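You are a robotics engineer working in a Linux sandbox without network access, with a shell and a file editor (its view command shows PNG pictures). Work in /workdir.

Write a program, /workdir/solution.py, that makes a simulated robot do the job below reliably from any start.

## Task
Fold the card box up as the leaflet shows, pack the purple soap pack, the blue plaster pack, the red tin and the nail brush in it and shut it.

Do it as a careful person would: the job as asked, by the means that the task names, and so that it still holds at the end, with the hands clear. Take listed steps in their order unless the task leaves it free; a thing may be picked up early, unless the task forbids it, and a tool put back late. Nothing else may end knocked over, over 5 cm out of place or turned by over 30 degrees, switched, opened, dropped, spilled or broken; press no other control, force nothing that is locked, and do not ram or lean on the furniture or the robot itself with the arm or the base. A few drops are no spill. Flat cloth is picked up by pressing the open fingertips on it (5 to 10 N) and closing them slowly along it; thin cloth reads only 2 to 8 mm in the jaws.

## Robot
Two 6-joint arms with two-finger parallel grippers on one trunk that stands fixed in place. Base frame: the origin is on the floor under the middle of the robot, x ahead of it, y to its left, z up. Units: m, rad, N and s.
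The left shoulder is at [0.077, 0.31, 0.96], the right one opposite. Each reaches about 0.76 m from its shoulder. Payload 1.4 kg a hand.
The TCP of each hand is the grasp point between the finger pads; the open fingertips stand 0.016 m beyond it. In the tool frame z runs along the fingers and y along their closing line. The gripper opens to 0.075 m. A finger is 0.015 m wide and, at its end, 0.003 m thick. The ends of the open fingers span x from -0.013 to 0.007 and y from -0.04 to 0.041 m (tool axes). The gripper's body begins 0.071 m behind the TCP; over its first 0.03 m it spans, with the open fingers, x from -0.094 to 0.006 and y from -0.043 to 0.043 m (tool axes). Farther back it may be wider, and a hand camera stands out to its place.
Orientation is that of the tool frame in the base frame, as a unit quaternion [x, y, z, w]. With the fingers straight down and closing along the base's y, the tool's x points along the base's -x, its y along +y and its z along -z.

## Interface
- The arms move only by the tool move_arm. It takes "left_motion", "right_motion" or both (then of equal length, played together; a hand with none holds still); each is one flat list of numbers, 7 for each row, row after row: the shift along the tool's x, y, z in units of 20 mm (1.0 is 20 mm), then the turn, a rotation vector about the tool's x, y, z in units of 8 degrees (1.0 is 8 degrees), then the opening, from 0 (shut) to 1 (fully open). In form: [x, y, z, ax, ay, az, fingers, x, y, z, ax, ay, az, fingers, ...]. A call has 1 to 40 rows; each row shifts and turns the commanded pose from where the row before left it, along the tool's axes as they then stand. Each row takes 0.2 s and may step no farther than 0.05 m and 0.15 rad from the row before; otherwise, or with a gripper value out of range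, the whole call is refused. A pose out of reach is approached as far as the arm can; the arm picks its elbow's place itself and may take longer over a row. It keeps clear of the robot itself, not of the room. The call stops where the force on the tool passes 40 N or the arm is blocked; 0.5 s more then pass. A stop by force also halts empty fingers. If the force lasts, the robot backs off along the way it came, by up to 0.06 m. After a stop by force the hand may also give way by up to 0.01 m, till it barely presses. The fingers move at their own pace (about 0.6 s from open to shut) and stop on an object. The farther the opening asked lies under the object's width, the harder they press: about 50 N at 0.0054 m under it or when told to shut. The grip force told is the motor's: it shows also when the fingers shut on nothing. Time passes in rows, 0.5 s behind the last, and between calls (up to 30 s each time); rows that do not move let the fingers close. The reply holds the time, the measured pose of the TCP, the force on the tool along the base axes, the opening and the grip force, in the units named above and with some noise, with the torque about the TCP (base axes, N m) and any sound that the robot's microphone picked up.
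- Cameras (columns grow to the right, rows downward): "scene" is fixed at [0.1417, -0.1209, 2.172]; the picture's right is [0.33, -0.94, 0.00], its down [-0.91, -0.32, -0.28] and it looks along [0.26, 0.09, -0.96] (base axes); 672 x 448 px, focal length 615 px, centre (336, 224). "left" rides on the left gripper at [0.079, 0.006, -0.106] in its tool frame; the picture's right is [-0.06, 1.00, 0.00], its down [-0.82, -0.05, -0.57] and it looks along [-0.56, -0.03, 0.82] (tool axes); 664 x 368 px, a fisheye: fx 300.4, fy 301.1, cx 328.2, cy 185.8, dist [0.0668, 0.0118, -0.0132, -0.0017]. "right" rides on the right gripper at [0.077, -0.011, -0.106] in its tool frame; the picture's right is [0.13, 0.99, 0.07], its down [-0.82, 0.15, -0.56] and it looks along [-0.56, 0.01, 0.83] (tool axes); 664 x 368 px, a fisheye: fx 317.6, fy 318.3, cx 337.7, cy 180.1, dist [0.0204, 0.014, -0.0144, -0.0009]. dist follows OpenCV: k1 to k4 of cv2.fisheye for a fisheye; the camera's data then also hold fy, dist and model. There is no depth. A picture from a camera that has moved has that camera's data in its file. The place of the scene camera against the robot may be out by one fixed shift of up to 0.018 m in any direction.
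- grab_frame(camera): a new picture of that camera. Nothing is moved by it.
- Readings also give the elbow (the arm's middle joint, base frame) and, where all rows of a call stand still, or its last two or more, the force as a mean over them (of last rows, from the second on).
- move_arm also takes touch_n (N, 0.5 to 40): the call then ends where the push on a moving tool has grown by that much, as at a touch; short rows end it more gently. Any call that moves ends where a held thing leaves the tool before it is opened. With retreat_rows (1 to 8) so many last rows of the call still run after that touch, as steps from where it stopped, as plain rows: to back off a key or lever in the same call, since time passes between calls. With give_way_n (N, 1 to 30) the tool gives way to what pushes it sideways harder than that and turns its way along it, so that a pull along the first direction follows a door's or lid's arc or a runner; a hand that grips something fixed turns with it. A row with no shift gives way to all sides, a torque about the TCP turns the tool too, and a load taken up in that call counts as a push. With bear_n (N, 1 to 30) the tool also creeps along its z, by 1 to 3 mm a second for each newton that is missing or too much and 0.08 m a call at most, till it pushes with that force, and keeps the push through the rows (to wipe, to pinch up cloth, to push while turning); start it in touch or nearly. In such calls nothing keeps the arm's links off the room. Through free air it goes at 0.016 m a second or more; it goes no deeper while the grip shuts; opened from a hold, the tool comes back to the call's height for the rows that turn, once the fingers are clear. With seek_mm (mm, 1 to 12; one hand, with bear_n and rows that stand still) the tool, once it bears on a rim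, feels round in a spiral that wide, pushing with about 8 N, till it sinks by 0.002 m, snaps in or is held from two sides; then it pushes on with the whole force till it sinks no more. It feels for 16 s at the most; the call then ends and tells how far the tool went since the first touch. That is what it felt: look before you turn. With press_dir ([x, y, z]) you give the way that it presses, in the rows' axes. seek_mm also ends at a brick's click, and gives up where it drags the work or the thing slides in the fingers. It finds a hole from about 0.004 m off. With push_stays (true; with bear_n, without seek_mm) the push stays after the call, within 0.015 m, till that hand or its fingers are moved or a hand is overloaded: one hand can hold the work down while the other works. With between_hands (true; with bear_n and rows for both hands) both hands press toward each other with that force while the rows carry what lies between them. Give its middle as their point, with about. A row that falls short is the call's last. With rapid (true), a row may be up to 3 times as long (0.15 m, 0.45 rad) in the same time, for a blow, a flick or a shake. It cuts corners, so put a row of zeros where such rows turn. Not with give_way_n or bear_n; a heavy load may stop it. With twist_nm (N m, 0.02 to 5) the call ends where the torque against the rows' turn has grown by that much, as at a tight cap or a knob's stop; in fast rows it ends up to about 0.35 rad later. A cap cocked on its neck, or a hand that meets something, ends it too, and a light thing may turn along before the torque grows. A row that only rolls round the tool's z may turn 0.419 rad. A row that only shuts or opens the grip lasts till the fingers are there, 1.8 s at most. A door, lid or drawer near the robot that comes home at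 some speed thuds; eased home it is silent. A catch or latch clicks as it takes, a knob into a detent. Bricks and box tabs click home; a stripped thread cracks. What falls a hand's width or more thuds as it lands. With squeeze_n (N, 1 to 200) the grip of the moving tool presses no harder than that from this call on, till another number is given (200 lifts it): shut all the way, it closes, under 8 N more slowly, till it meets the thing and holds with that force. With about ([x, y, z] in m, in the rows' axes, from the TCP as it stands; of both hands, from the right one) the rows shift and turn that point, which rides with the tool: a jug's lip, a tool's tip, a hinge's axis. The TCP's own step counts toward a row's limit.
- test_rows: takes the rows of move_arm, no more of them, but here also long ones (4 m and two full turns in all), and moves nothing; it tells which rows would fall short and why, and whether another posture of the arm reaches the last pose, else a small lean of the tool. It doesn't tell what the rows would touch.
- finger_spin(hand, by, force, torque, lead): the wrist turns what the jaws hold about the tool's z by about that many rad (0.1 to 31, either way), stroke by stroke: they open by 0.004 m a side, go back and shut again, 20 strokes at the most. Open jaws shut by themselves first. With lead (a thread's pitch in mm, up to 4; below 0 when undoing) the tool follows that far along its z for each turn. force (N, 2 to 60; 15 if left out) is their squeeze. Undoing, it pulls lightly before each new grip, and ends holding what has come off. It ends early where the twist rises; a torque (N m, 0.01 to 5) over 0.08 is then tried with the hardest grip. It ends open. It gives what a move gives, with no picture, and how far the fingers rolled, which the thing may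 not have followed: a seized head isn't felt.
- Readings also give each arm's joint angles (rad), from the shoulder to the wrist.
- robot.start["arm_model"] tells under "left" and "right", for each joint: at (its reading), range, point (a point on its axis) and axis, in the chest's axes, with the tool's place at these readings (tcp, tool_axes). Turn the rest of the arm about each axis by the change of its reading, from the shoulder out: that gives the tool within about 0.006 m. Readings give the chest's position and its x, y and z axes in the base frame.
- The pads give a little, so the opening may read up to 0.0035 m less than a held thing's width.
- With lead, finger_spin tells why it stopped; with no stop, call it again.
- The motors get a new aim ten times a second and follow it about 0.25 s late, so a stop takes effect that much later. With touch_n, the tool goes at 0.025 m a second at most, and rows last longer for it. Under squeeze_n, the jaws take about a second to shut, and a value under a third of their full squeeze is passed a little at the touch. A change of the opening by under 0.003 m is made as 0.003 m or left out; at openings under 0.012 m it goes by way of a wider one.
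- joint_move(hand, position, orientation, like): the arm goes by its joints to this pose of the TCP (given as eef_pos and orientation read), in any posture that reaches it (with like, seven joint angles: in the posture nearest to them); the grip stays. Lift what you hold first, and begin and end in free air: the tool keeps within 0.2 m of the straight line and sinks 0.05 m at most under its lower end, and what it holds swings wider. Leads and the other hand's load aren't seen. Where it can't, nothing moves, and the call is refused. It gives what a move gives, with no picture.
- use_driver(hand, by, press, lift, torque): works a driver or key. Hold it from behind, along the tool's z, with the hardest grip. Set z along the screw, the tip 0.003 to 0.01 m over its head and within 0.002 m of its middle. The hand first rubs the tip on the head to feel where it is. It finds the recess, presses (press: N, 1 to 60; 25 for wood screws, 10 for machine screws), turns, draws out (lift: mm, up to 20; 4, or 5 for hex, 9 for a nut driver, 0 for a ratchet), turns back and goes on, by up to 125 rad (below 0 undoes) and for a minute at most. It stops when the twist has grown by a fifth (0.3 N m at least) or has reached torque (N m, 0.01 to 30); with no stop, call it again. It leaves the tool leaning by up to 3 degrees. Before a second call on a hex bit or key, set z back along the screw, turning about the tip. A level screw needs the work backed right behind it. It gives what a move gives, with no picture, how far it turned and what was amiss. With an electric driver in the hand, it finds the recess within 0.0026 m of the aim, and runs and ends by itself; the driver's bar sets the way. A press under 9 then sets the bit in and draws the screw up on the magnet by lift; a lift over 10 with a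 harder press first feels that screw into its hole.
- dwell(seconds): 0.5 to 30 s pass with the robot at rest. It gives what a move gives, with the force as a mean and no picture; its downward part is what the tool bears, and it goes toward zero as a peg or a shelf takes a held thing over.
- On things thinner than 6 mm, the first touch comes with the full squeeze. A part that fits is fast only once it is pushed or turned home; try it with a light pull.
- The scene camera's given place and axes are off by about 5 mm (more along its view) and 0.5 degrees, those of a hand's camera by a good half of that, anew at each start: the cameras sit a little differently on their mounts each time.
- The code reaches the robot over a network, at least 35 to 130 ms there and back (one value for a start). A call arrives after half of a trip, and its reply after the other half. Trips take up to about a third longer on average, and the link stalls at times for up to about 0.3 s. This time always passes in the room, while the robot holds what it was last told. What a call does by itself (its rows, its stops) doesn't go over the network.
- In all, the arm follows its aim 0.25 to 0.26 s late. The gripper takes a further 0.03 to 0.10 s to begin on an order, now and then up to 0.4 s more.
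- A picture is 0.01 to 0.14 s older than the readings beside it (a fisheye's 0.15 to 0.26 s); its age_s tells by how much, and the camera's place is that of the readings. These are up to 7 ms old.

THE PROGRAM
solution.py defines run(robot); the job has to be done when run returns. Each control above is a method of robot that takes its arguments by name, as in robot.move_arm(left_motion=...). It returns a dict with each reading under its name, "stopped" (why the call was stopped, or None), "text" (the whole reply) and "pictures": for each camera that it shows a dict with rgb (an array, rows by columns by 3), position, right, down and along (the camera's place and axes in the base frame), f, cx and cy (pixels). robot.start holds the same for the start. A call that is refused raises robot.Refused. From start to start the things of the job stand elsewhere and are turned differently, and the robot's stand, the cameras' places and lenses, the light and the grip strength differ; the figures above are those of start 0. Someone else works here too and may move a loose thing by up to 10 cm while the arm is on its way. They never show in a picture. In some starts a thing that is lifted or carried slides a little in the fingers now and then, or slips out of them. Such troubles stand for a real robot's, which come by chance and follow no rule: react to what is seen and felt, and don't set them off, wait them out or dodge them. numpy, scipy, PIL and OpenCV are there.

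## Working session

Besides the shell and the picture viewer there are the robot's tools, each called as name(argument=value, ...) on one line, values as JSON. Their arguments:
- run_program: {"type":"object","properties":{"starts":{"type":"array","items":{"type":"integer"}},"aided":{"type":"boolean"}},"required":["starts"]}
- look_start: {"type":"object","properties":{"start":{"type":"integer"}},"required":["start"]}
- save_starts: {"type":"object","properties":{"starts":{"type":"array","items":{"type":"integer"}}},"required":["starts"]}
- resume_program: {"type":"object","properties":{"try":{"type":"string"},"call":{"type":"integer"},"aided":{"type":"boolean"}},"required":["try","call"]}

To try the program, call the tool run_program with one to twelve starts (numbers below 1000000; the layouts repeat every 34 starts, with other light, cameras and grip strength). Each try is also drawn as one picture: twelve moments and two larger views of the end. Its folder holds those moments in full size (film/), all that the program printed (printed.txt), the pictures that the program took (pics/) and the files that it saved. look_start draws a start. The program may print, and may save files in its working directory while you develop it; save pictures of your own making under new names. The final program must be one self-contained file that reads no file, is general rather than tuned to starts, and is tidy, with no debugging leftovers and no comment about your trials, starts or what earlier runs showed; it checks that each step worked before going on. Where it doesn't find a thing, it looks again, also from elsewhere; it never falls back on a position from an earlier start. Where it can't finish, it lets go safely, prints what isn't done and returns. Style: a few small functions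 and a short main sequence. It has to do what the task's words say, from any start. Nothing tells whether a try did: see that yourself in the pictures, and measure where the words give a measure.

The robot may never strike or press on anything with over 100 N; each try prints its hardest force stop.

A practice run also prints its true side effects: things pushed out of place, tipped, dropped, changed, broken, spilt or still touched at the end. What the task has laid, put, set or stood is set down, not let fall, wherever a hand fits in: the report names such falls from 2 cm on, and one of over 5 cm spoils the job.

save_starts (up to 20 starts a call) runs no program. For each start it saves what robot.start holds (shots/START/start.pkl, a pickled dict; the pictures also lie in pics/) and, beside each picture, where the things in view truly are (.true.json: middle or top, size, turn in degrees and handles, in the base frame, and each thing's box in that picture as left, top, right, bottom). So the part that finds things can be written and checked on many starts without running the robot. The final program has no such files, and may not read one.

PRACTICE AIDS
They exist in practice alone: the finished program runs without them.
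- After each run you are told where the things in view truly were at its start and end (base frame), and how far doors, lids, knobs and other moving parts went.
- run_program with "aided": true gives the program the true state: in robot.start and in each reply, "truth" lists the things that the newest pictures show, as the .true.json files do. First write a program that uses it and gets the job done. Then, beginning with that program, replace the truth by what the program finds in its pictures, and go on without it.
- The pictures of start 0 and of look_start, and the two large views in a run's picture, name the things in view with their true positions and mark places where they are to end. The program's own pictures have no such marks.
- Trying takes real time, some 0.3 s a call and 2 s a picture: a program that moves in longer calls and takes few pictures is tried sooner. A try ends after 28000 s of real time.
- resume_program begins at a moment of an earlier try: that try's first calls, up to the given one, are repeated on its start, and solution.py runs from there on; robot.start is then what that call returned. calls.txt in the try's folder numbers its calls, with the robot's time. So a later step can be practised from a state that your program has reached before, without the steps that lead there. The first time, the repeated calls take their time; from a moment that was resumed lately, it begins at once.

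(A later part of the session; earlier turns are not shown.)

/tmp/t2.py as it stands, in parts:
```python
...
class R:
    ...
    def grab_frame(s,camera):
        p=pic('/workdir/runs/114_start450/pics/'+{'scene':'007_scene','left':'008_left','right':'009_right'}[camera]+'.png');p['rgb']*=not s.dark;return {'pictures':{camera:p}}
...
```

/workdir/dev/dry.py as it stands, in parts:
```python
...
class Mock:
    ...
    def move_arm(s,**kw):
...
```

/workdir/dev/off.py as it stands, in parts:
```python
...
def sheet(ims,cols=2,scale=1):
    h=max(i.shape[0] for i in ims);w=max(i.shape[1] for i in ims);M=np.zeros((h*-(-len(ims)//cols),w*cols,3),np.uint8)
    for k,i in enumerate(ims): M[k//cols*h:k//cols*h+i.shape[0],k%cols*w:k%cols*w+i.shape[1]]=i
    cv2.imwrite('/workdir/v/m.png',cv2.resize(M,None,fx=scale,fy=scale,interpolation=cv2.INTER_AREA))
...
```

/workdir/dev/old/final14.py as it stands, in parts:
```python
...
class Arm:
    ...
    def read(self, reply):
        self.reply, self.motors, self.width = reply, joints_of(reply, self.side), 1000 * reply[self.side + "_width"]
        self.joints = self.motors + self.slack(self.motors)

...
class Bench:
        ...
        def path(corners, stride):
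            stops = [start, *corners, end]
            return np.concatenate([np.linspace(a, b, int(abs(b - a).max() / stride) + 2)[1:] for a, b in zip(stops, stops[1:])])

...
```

View /workdir/v/m1.png

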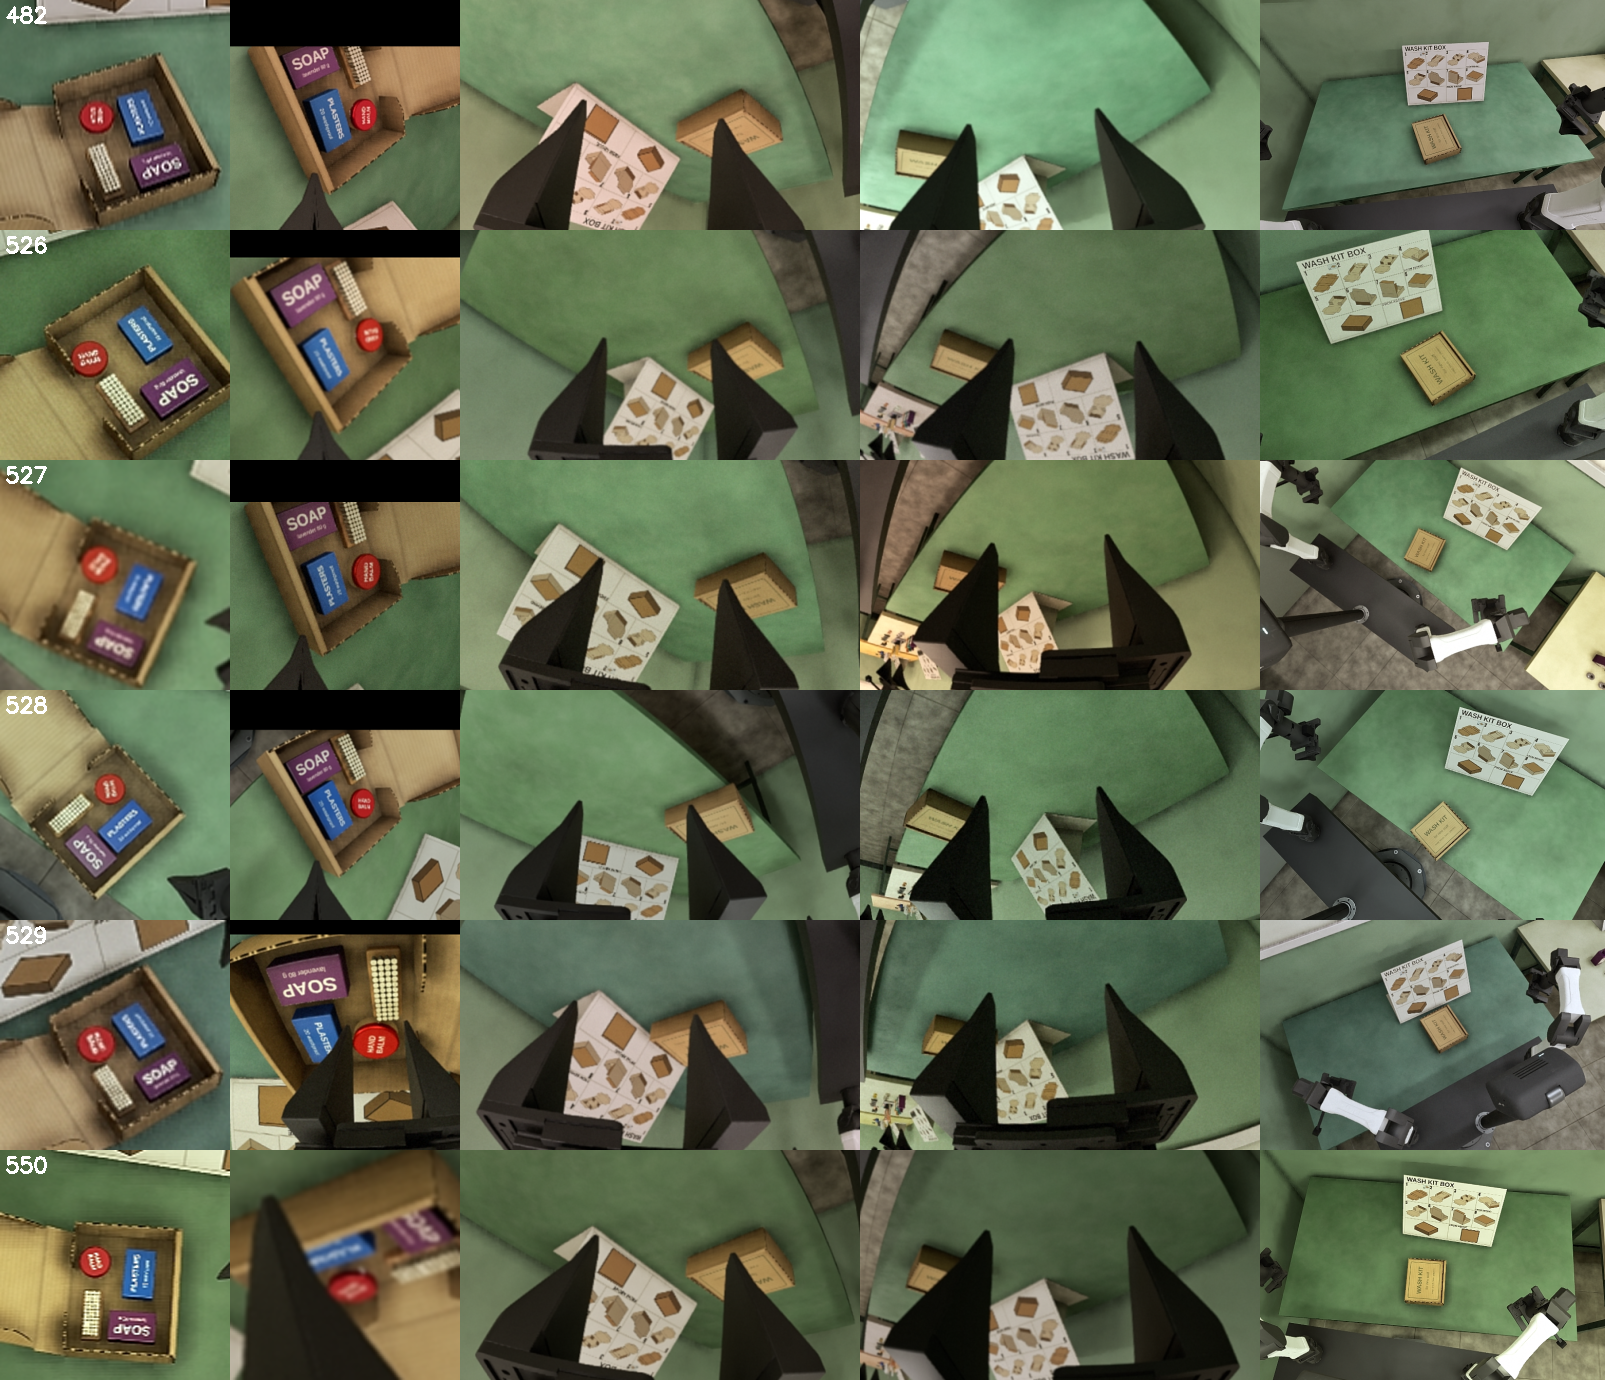

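View /workdir/v/m2.png

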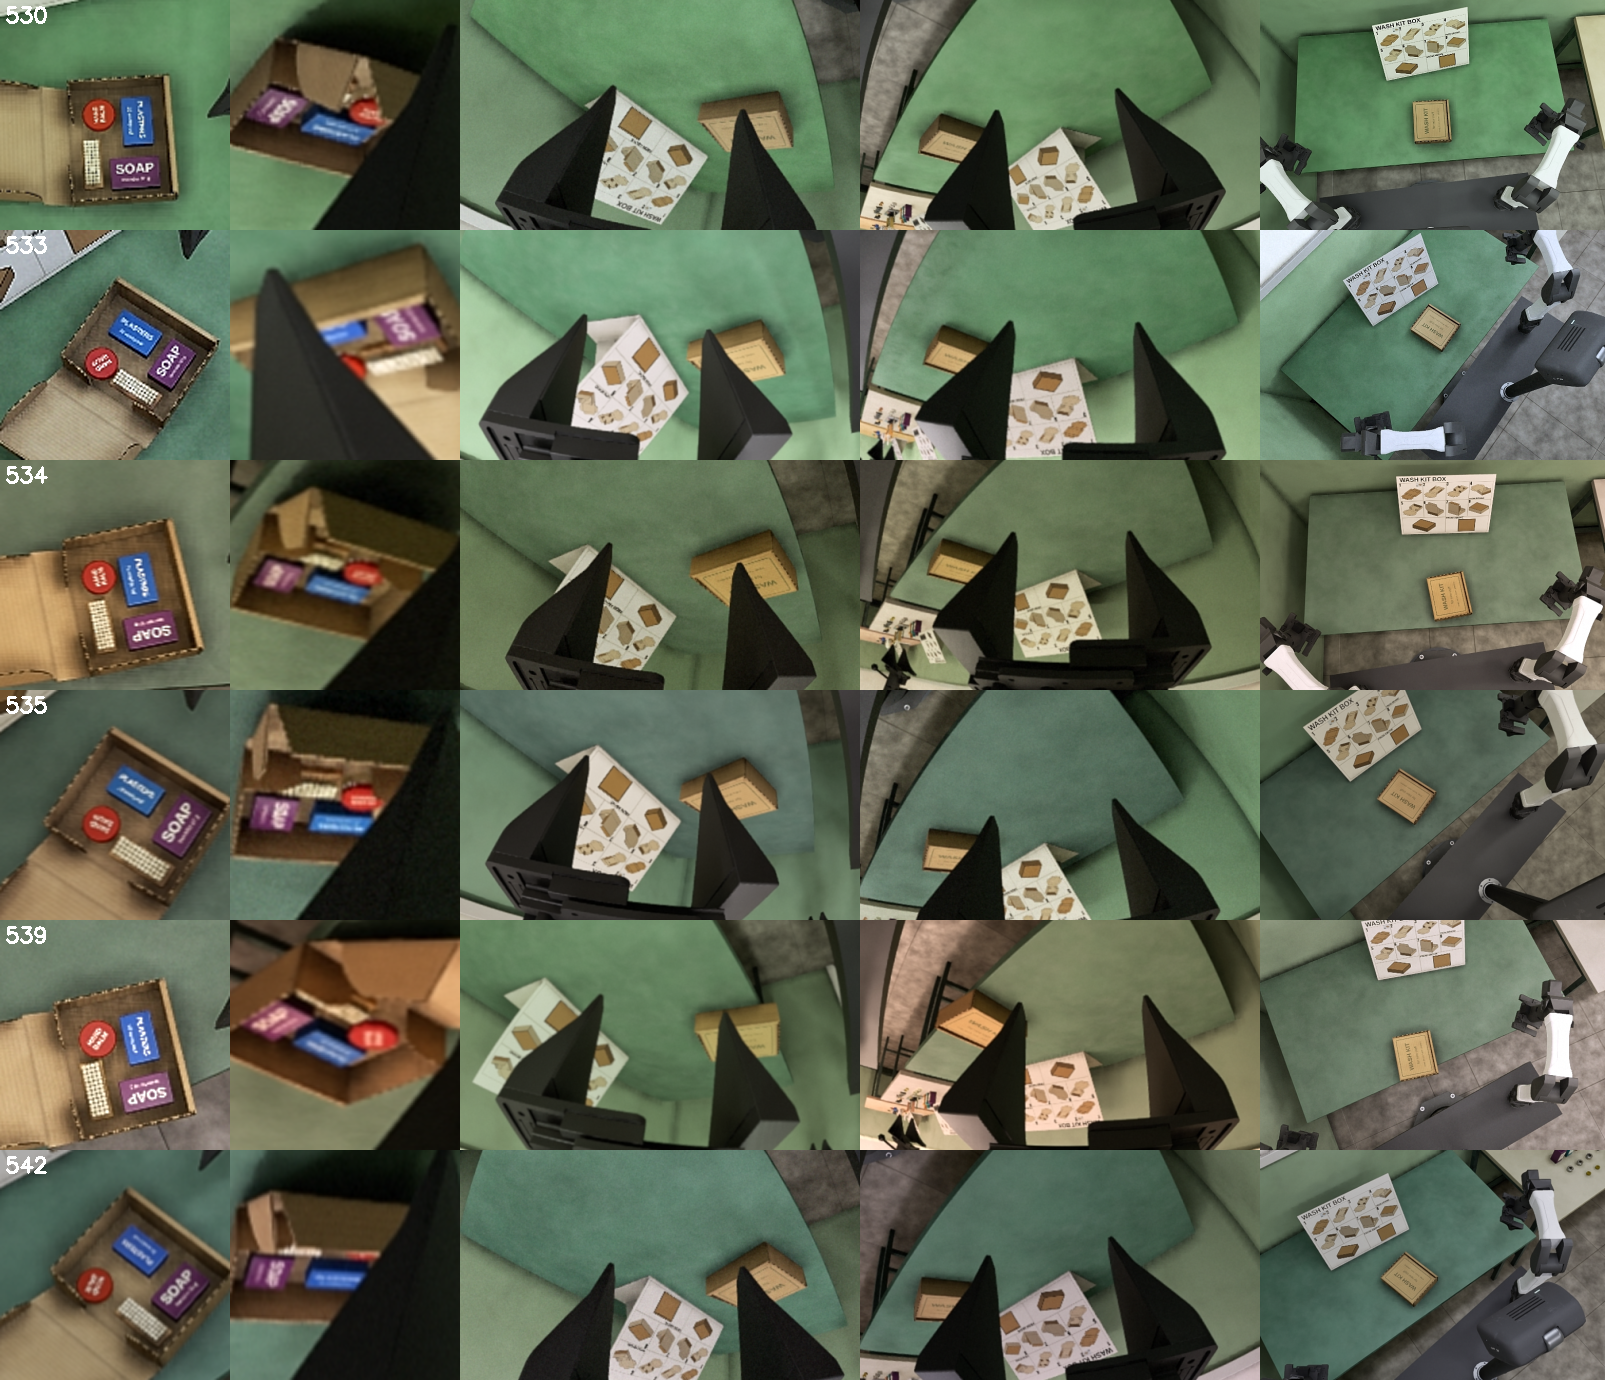

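View /workdir/v/m3.png

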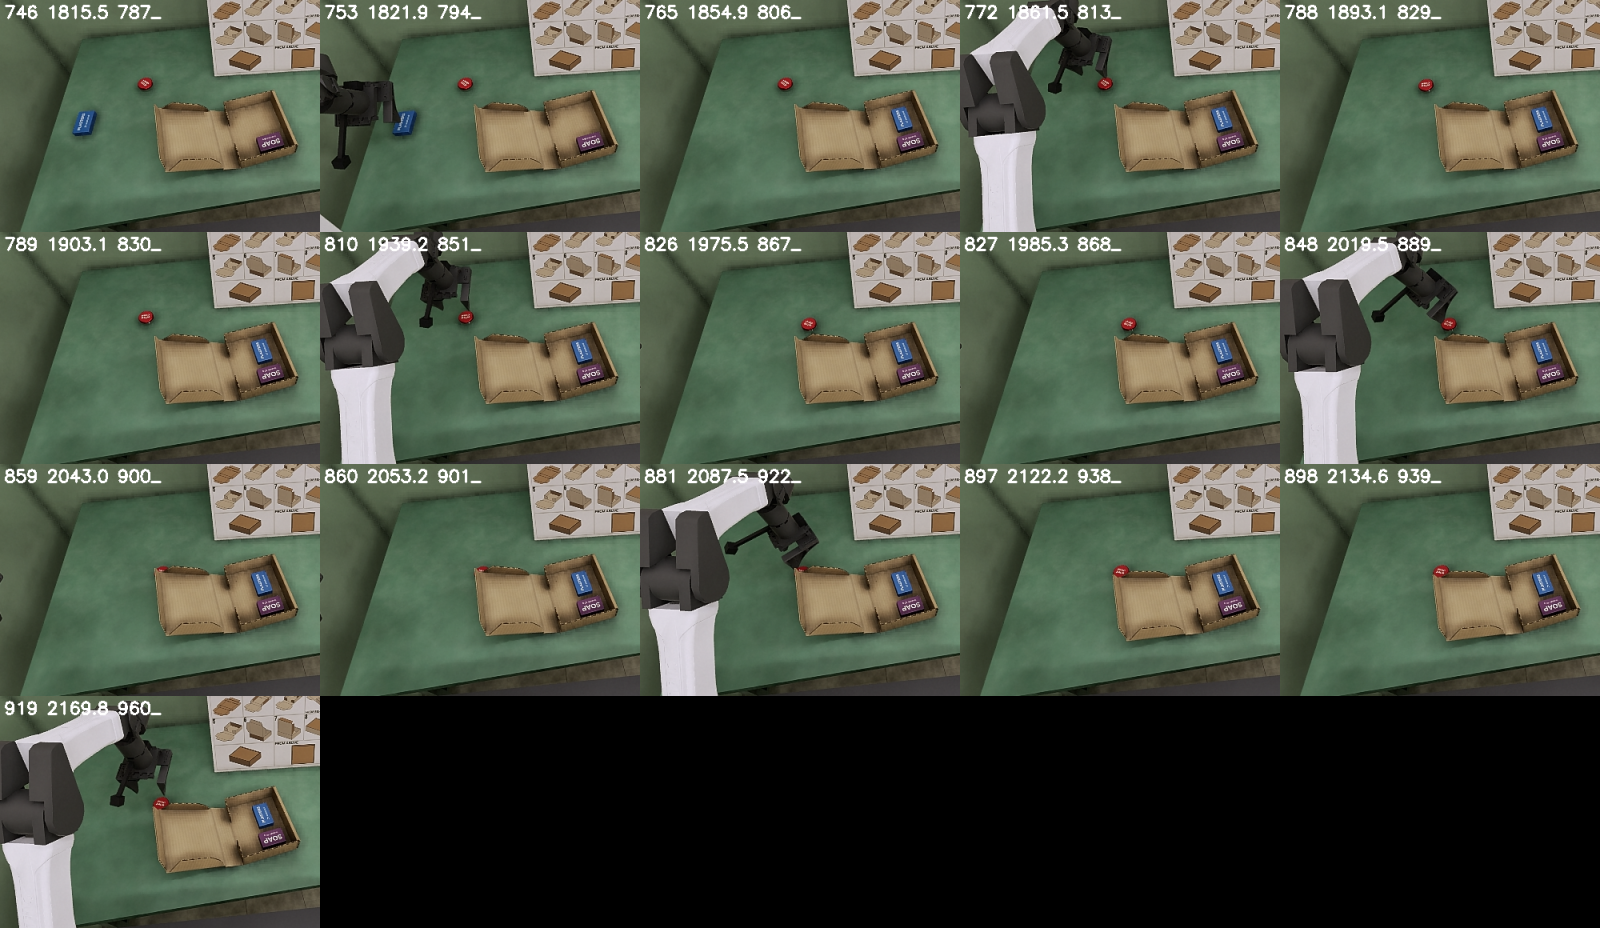

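View /workdir/v/m4.png

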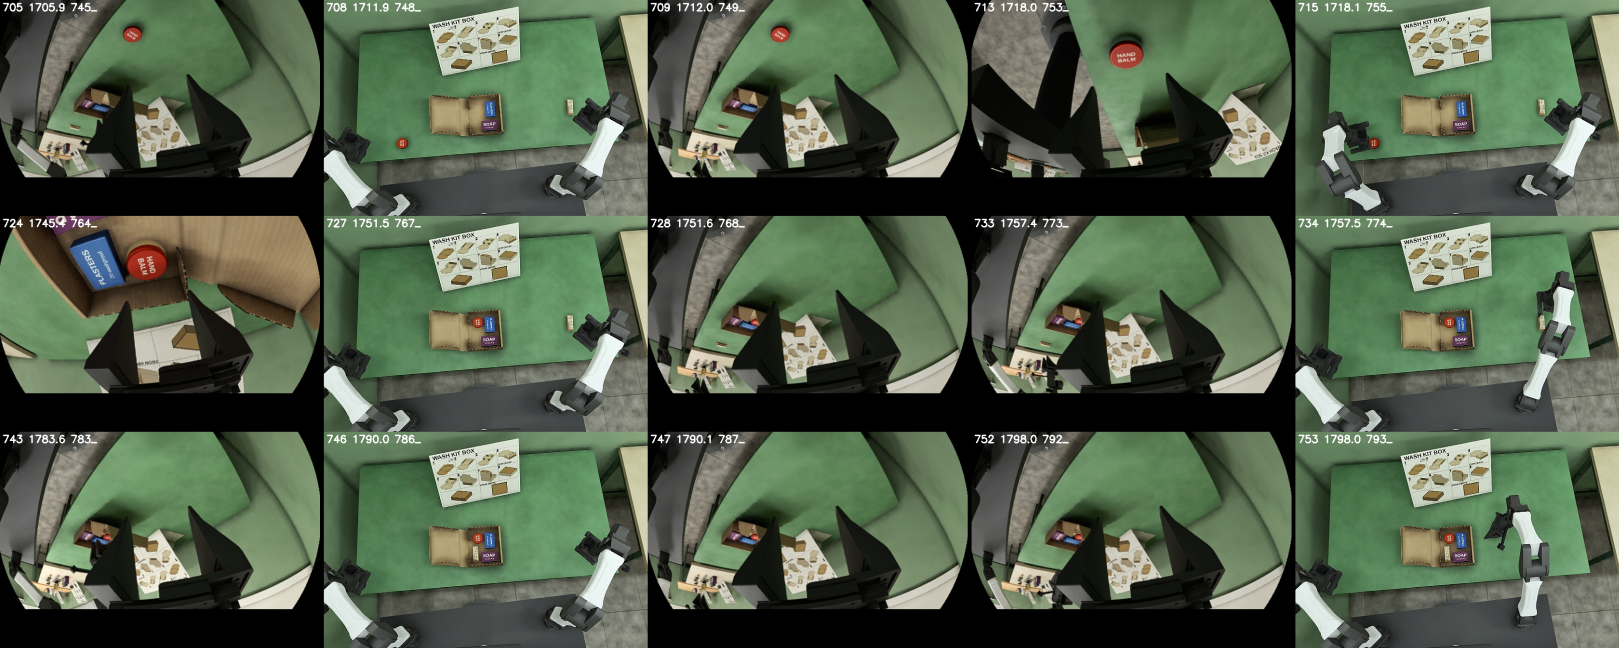

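```bash
cd /workdir/dev; cat > /tmp/y.py <<'E'
import glob,re
for d in sorted(glob.glob('/workdir/runs/11[679]*')+glob.glob('/workdir/runs/12[015]*')):
    P=[l.strip() for l in open(d+'/printed.txt') if 'not in the hand' in l]
    if not P: continue
    A=[l.split() for l in open(d+'/calls.txt') if l[0].isdigit()];s=''.join(a[3][0] for a in A)
    print(d[-12:],len(P),P[0][-38:-19])
    for m in re.finditer(r'dggg([mj]{6,})(?=dggggg)',s):
        print('    ',m.start(1)+1,*(f'{float(A[k][1])-float(A[k-1][1]):.1f}'+'j'*(s[k]=='j') for k in range(*m.span(1))))
E
./py /tmp/y.py
cat > ../solution.py <<'E'
def show(robot, tag, reply):
    seen = {}
    for camera in ("scene", "right", "left"):
        for t in robot.grab_frame(camera=camera).get("truth", []):
            seen[t["name"]] = t
    print(tag, reply["left_eef_pos"], reply["left_width"], reply["left_grasp_force"], reply["stopped"],
          [(n, seen[n]["centre"], seen[n].get("tilt")) for n in ("red tin", "card box", "blue plaster pack") if n in seen])


def run(robot):
    show(robot, "down", robot.start)
    show(robot, "opened", robot.move_arm(left_motion=([0] * 6 + [(robot.start["left_width"] + 0.009) / 0.075]) * 3, squeeze_n=200))
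E
```

```text
116_start461 1 ck the tin: the tin
     767 8.5 1.8 1.4 2.8 3.2 4.4 1.6 2.9 1.4 0.9j 8.6 1.0 0.9j
117_start466 1 ): the plaster pack
     116 2.0 2.0 1.6 5.6 1.9 2.9 4.3
119_start469 1 pack: the soap pack
     798 2.9 1.8 1.4 5.7 2.2 2.8 3.8
119_start471 1 pack: the soap pack
     855 3.2 2.0 1.4 5.8 1.8 2.9 3.6
120_start475 1 , 1): the soap pack
     117 2.0 2.0 1.4 2.6 2.9 3.6 1.9 2.8 1.4 0.8j 4.4 0.8j
120_start477 1 'side', 1): the tin
     129 2.2 2.0 1.4 3.4 3.4 1.5 1.8 2.7 4.4 0.8j 1.4 0.7j
120_start480 1 pack: the soap pack
     788 2.5 1.8 1.4 6.0 2.4 2.7 3.6
121_start482 5 ck the tin: the tin
     771 6.7 1.9 1.5 3.2 3.2 5.2 1.9 1.8 8.8 0.8 0.8j 1.5 0.8j
     829 3.2 1.8 1.4 4.0 2.5 7.0 2.0 1.9 1.4 0.8j 6.1 0.8j
     867 3.3 1.8 1.4 4.0 2.9 7.0 1.6 1.8 1.5 0.8j 6.1 0.9j
     905 10.4 1.0 1.8 1.5 3.8 2.8 5.2 1.8 2.9 1.4 0.8j 6.1 0.8j
     944 3.1 1.8 1.6 3.6 5.5 2.8 2.1 1.8 1.4 0.8j 5.9 0.9j
121_start519 1 pack: the soap pack
     731 3.3 1.8 1.4 3.1 4.5 5.9 1.8 2.7 5.2 0.7j 1.4 0.8j
121_start524 1 , 1): the soap pack
     119 2.0 1.8 1.3 5.6 1.8 2.8 3.2
125_start482 4 ck the tin: the tin
     773 3.7 1.8 1.4 3.3 2.9 5.6 1.8 1.9 4.6 0.9j 1.5 0.8j
     811 4.8 1.9 1.4 3.0 4.5 4.7 1.8 3.0 6.5 1.0j 1.4 0.8j
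     849 4.4 1.8 1.4 6.0 1.9 2.8 3.7
     882 4.7 2.1 1.4 3.0 3.7 4.8 1.8 2.2 6.5 0.9j 1.4 0.8j
125_start527 1 pack: the soap pack
     761 4.0 1.8 1.3 3.2 2.5 4.6 1.8 2.7 1.4 0.8j 4.4 0.8j
125_start528 1 pack: the soap pack
     766 3.0 1.8 1.4 5.8 1.9 3.0 3.2
125_start533 1 ush: the nail brush
     737 3.8 1.9 1.4 3.8 2.6 6.7 1.9 1.8 6.2 0.8j 1.5 0.8j
125_start534 1 pack: the soap pack
     800 3.9 1.8 1.4 3.2 5.6 3.4 1.8 2.8 1.4 0.7j 4.3 0.7j
125_start539 1 ck the tin: the tin
     876 7.0 1.7 1.4 2.8 3.6 6.2 2.0 1.7 1.4 0.8j 4.8 0.8j
125_start550 1 pack: the soap pack
     741 4.0 1.7 1.4 6.0 2.3 2.8 3.9
```

resume_program(try="125_start530", call=721, aided=true)

```text
start 530: the program ran to its end; ended at 1744 s after 7 calls; force stops 0; side effects: cw kit right back ear is still touched; red tin was let fall 3 cm into its place; picture: runs/126_start530/film.png
truly, at the start (base frame, m): card box middle [0.394, -0.087, 0.735], turned -5.0 degrees; purple soap pack middle [0.582, 0.311, 0.744], turned -35.0 degrees; card box inside top [0.394, -0.085, 0.736], turned -5.0 degrees; blue plaster pack middle [0.374, -0.417, 0.743], turned 160.0 degrees; red tin middle [0.357, 0.355, 0.744], turned -2.0 degrees; nail brush middle [0.444, -0.497, 0.744], turned -8.0 degrees; card box front wall middle [0.384, -0.194, 0.735], turned to -0.0 degrees (shut 90.0, open 0.0); card box wall top middle [0.381, -0.222, 0.735], turned to -0.0 degrees (shut 90.0, open 0.0); card box inner wall middle [0.378, -0.251, 0.735], turned to -0.0 degrees (shut 90.0, open 0.0); card box left front ear middle [0.262, -0.182, 0.735], turned to -0.0 degrees (shut 90.0, open 0.0); card box left side middle [0.272, -0.075, 0.735], turned to -0.0 degrees (shut 90.0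, open 0.0); card box right front ear middle [0.505, -0.205, 0.735], turned to -0.0 degrees (shut 90.0, open 0.0); card box right side middle [0.516, -0.098, 0.735], turned to 0.0 degrees (shut 90.0, open 0.0); card box back wall middle [0.404, 0.02, 0.735], turned to -0.0 degrees (shut 90.0, open 0.0); card box left back ear middle [0.283, 0.031, 0.735], turned to 0.0 degrees (shut 90.0, open 0.0); card box right back ear middle [0.525, 0.008, 0.735], turned to 0.0 degrees (shut 90.0, open 0.0)
truly, at the end (base frame, m): card box middle [0.451, -0.06, 0.735], turned -3.0 degrees; purple soap pack middle [0.398, -0.077, 0.747], turned -93.0 degrees; card box inside top [0.451, -0.059, 0.736], turned -3.0 degrees; blue plaster pack middle [0.482, -0.091, 0.746], turned 177.0 degrees; red tin middle [0.498, -0.031, 0.747], turned -2.0 degrees; nail brush middle [0.444, -0.497, 0.744], turned -8.0 degrees; card box right back ear middle [0.523, 0.005, 0.759], turned to 107.9 degrees (shut 90.0, open 0.0); card box right side middle [0.547, -0.065, 0.76], turned to 91.5 degrees (shut 90.0, open 0.0); card box back wall middle [0.457, 0.043, 0.749], turned to 34.0 degrees (shut 90.0, open 0.0); card box inner wall middle [0.447, -0.135, 0.762], turned to 98.9 degrees (shut 90.0, open 0.0); card box wall top middle [0.447, -0.139, 0.786], turned to 80.1 degrees (shut 90.0, open 0.0); card box left back ear middle [0.387, 0.021, 0.761], turned to 91.0 degrees (shut 90.0, open 0.0); card box front wall middle [0.447, -0.142, 0.76], turned to 89.5 degrees (shut 90.0, open 0.0); card box left side middle [0.354, -0.055, 0.76], turned to 88.6 degrees (shut 90.0, open 0.0); card box left front ear middle [0.379, -0.135, 0.761], turned to 89.9 degrees (shut 90.0, open 0.0); card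 box right lid wing middle [0.548, 0.115, 0.823], turned to 103.5 degrees (shut 90.0, open 0.0)
truly, parts that move: card box front wall turns from 90 (shut) to 0 (open) degrees: -0 at the start, -0 to 89.9 on the way, 89.5 at the end; card box wall top turns from 90 (shut) to 0 (open) degrees: -0 at the start, -0 to 90.3 on the way, 80.1 at the end; card box inner wall turns from 90 (shut) to 0 (open) degrees: -0 at the start, -0 to 109.3 on the way, 98.9 at the end; card box left front ear turns from 90 (shut) to 0 (open) degrees: -0 at the start, -34.2 to 147.1 on the way, 89.9 at the end; card box left side turns from 90 (shut) to 0 (open) degrees: -0 at the start, -0 to 148.2 on the way, 88.6 at the end; card box right front ear turns from 90 (shut) to 0 (open) degrees: -0 at the start, -6.1 to 143 on the way, 89.6 at the end; card box right side turns from 90 (shut) to 0 (open) degrees: 0 at the start, 0 to 138.7 on the way, 91.5 at the end; card box back wall turns from 90 (shut) to 0 (open) degrees: -0 at the start, -1.9 to 79.5 on the way, 34 at the end
down [0.488, -0.0328, 0.791] 0.0524 10.5 None [('red tin', [0.498, -0.031, 0.78], 2), ('card box', [0.448, -0.061, 0.735], 0), ('blue plaster pack', [0.479, -0.091, 0.746], 0)]
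opened [0.4902, -0.0349, 0.7913] 0.0613 0.1 None [('red tin', [0.498, -0.031, 0.747], 0), ('card box', [0.451, -0.06, 0.735], 0), ('blue plaster pack', [0.482, -0.091, 0.746], 0)]
```

```bash
cd /workdir; cp dev/old/final14.py solution.py; md5sum solution.py; cd dev; cat > /tmp/z.py <<'E'
exec(open('/workdir/dev/off.py').read())
d=sorted(glob.glob('/workdir/runs/*'))[-1]
F=sorted(glob.glob(d+'/pics/*.png'),key=lambda f:int(os.path.basename(f).split('_')[0]))[-6:]
sheet([cv2.imread(f) for f in F],3,.8)
E
./py /tmp/z.py
```

```text
02d4df6695162cc563507ff050367765  solution.py
```

View /workdir/v/m.png

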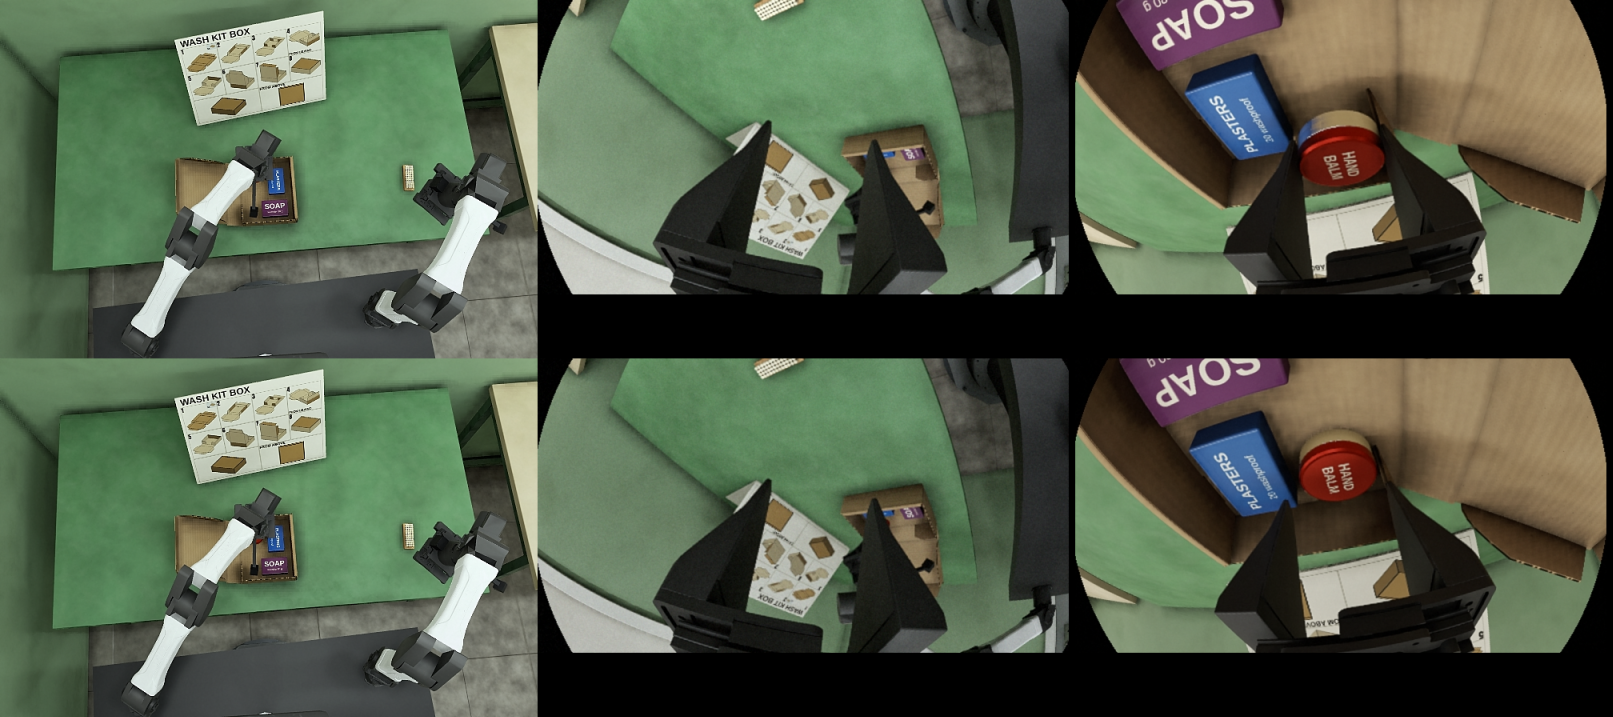

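```bash
cd /workdir; cmp solution.py runs/125_start550/solution.py && echo "same file as in the last 12 tries"; dev/py -c "import ast;ast.parse(open('/workdir/solution.py').read());print('parses')"; grep -nE "truth|open\(|pickle|imread|imwrite" solution.py || echo "no truth or file access"
```

```text
same file as in the last 12 tries
parses
no truth or file access
```

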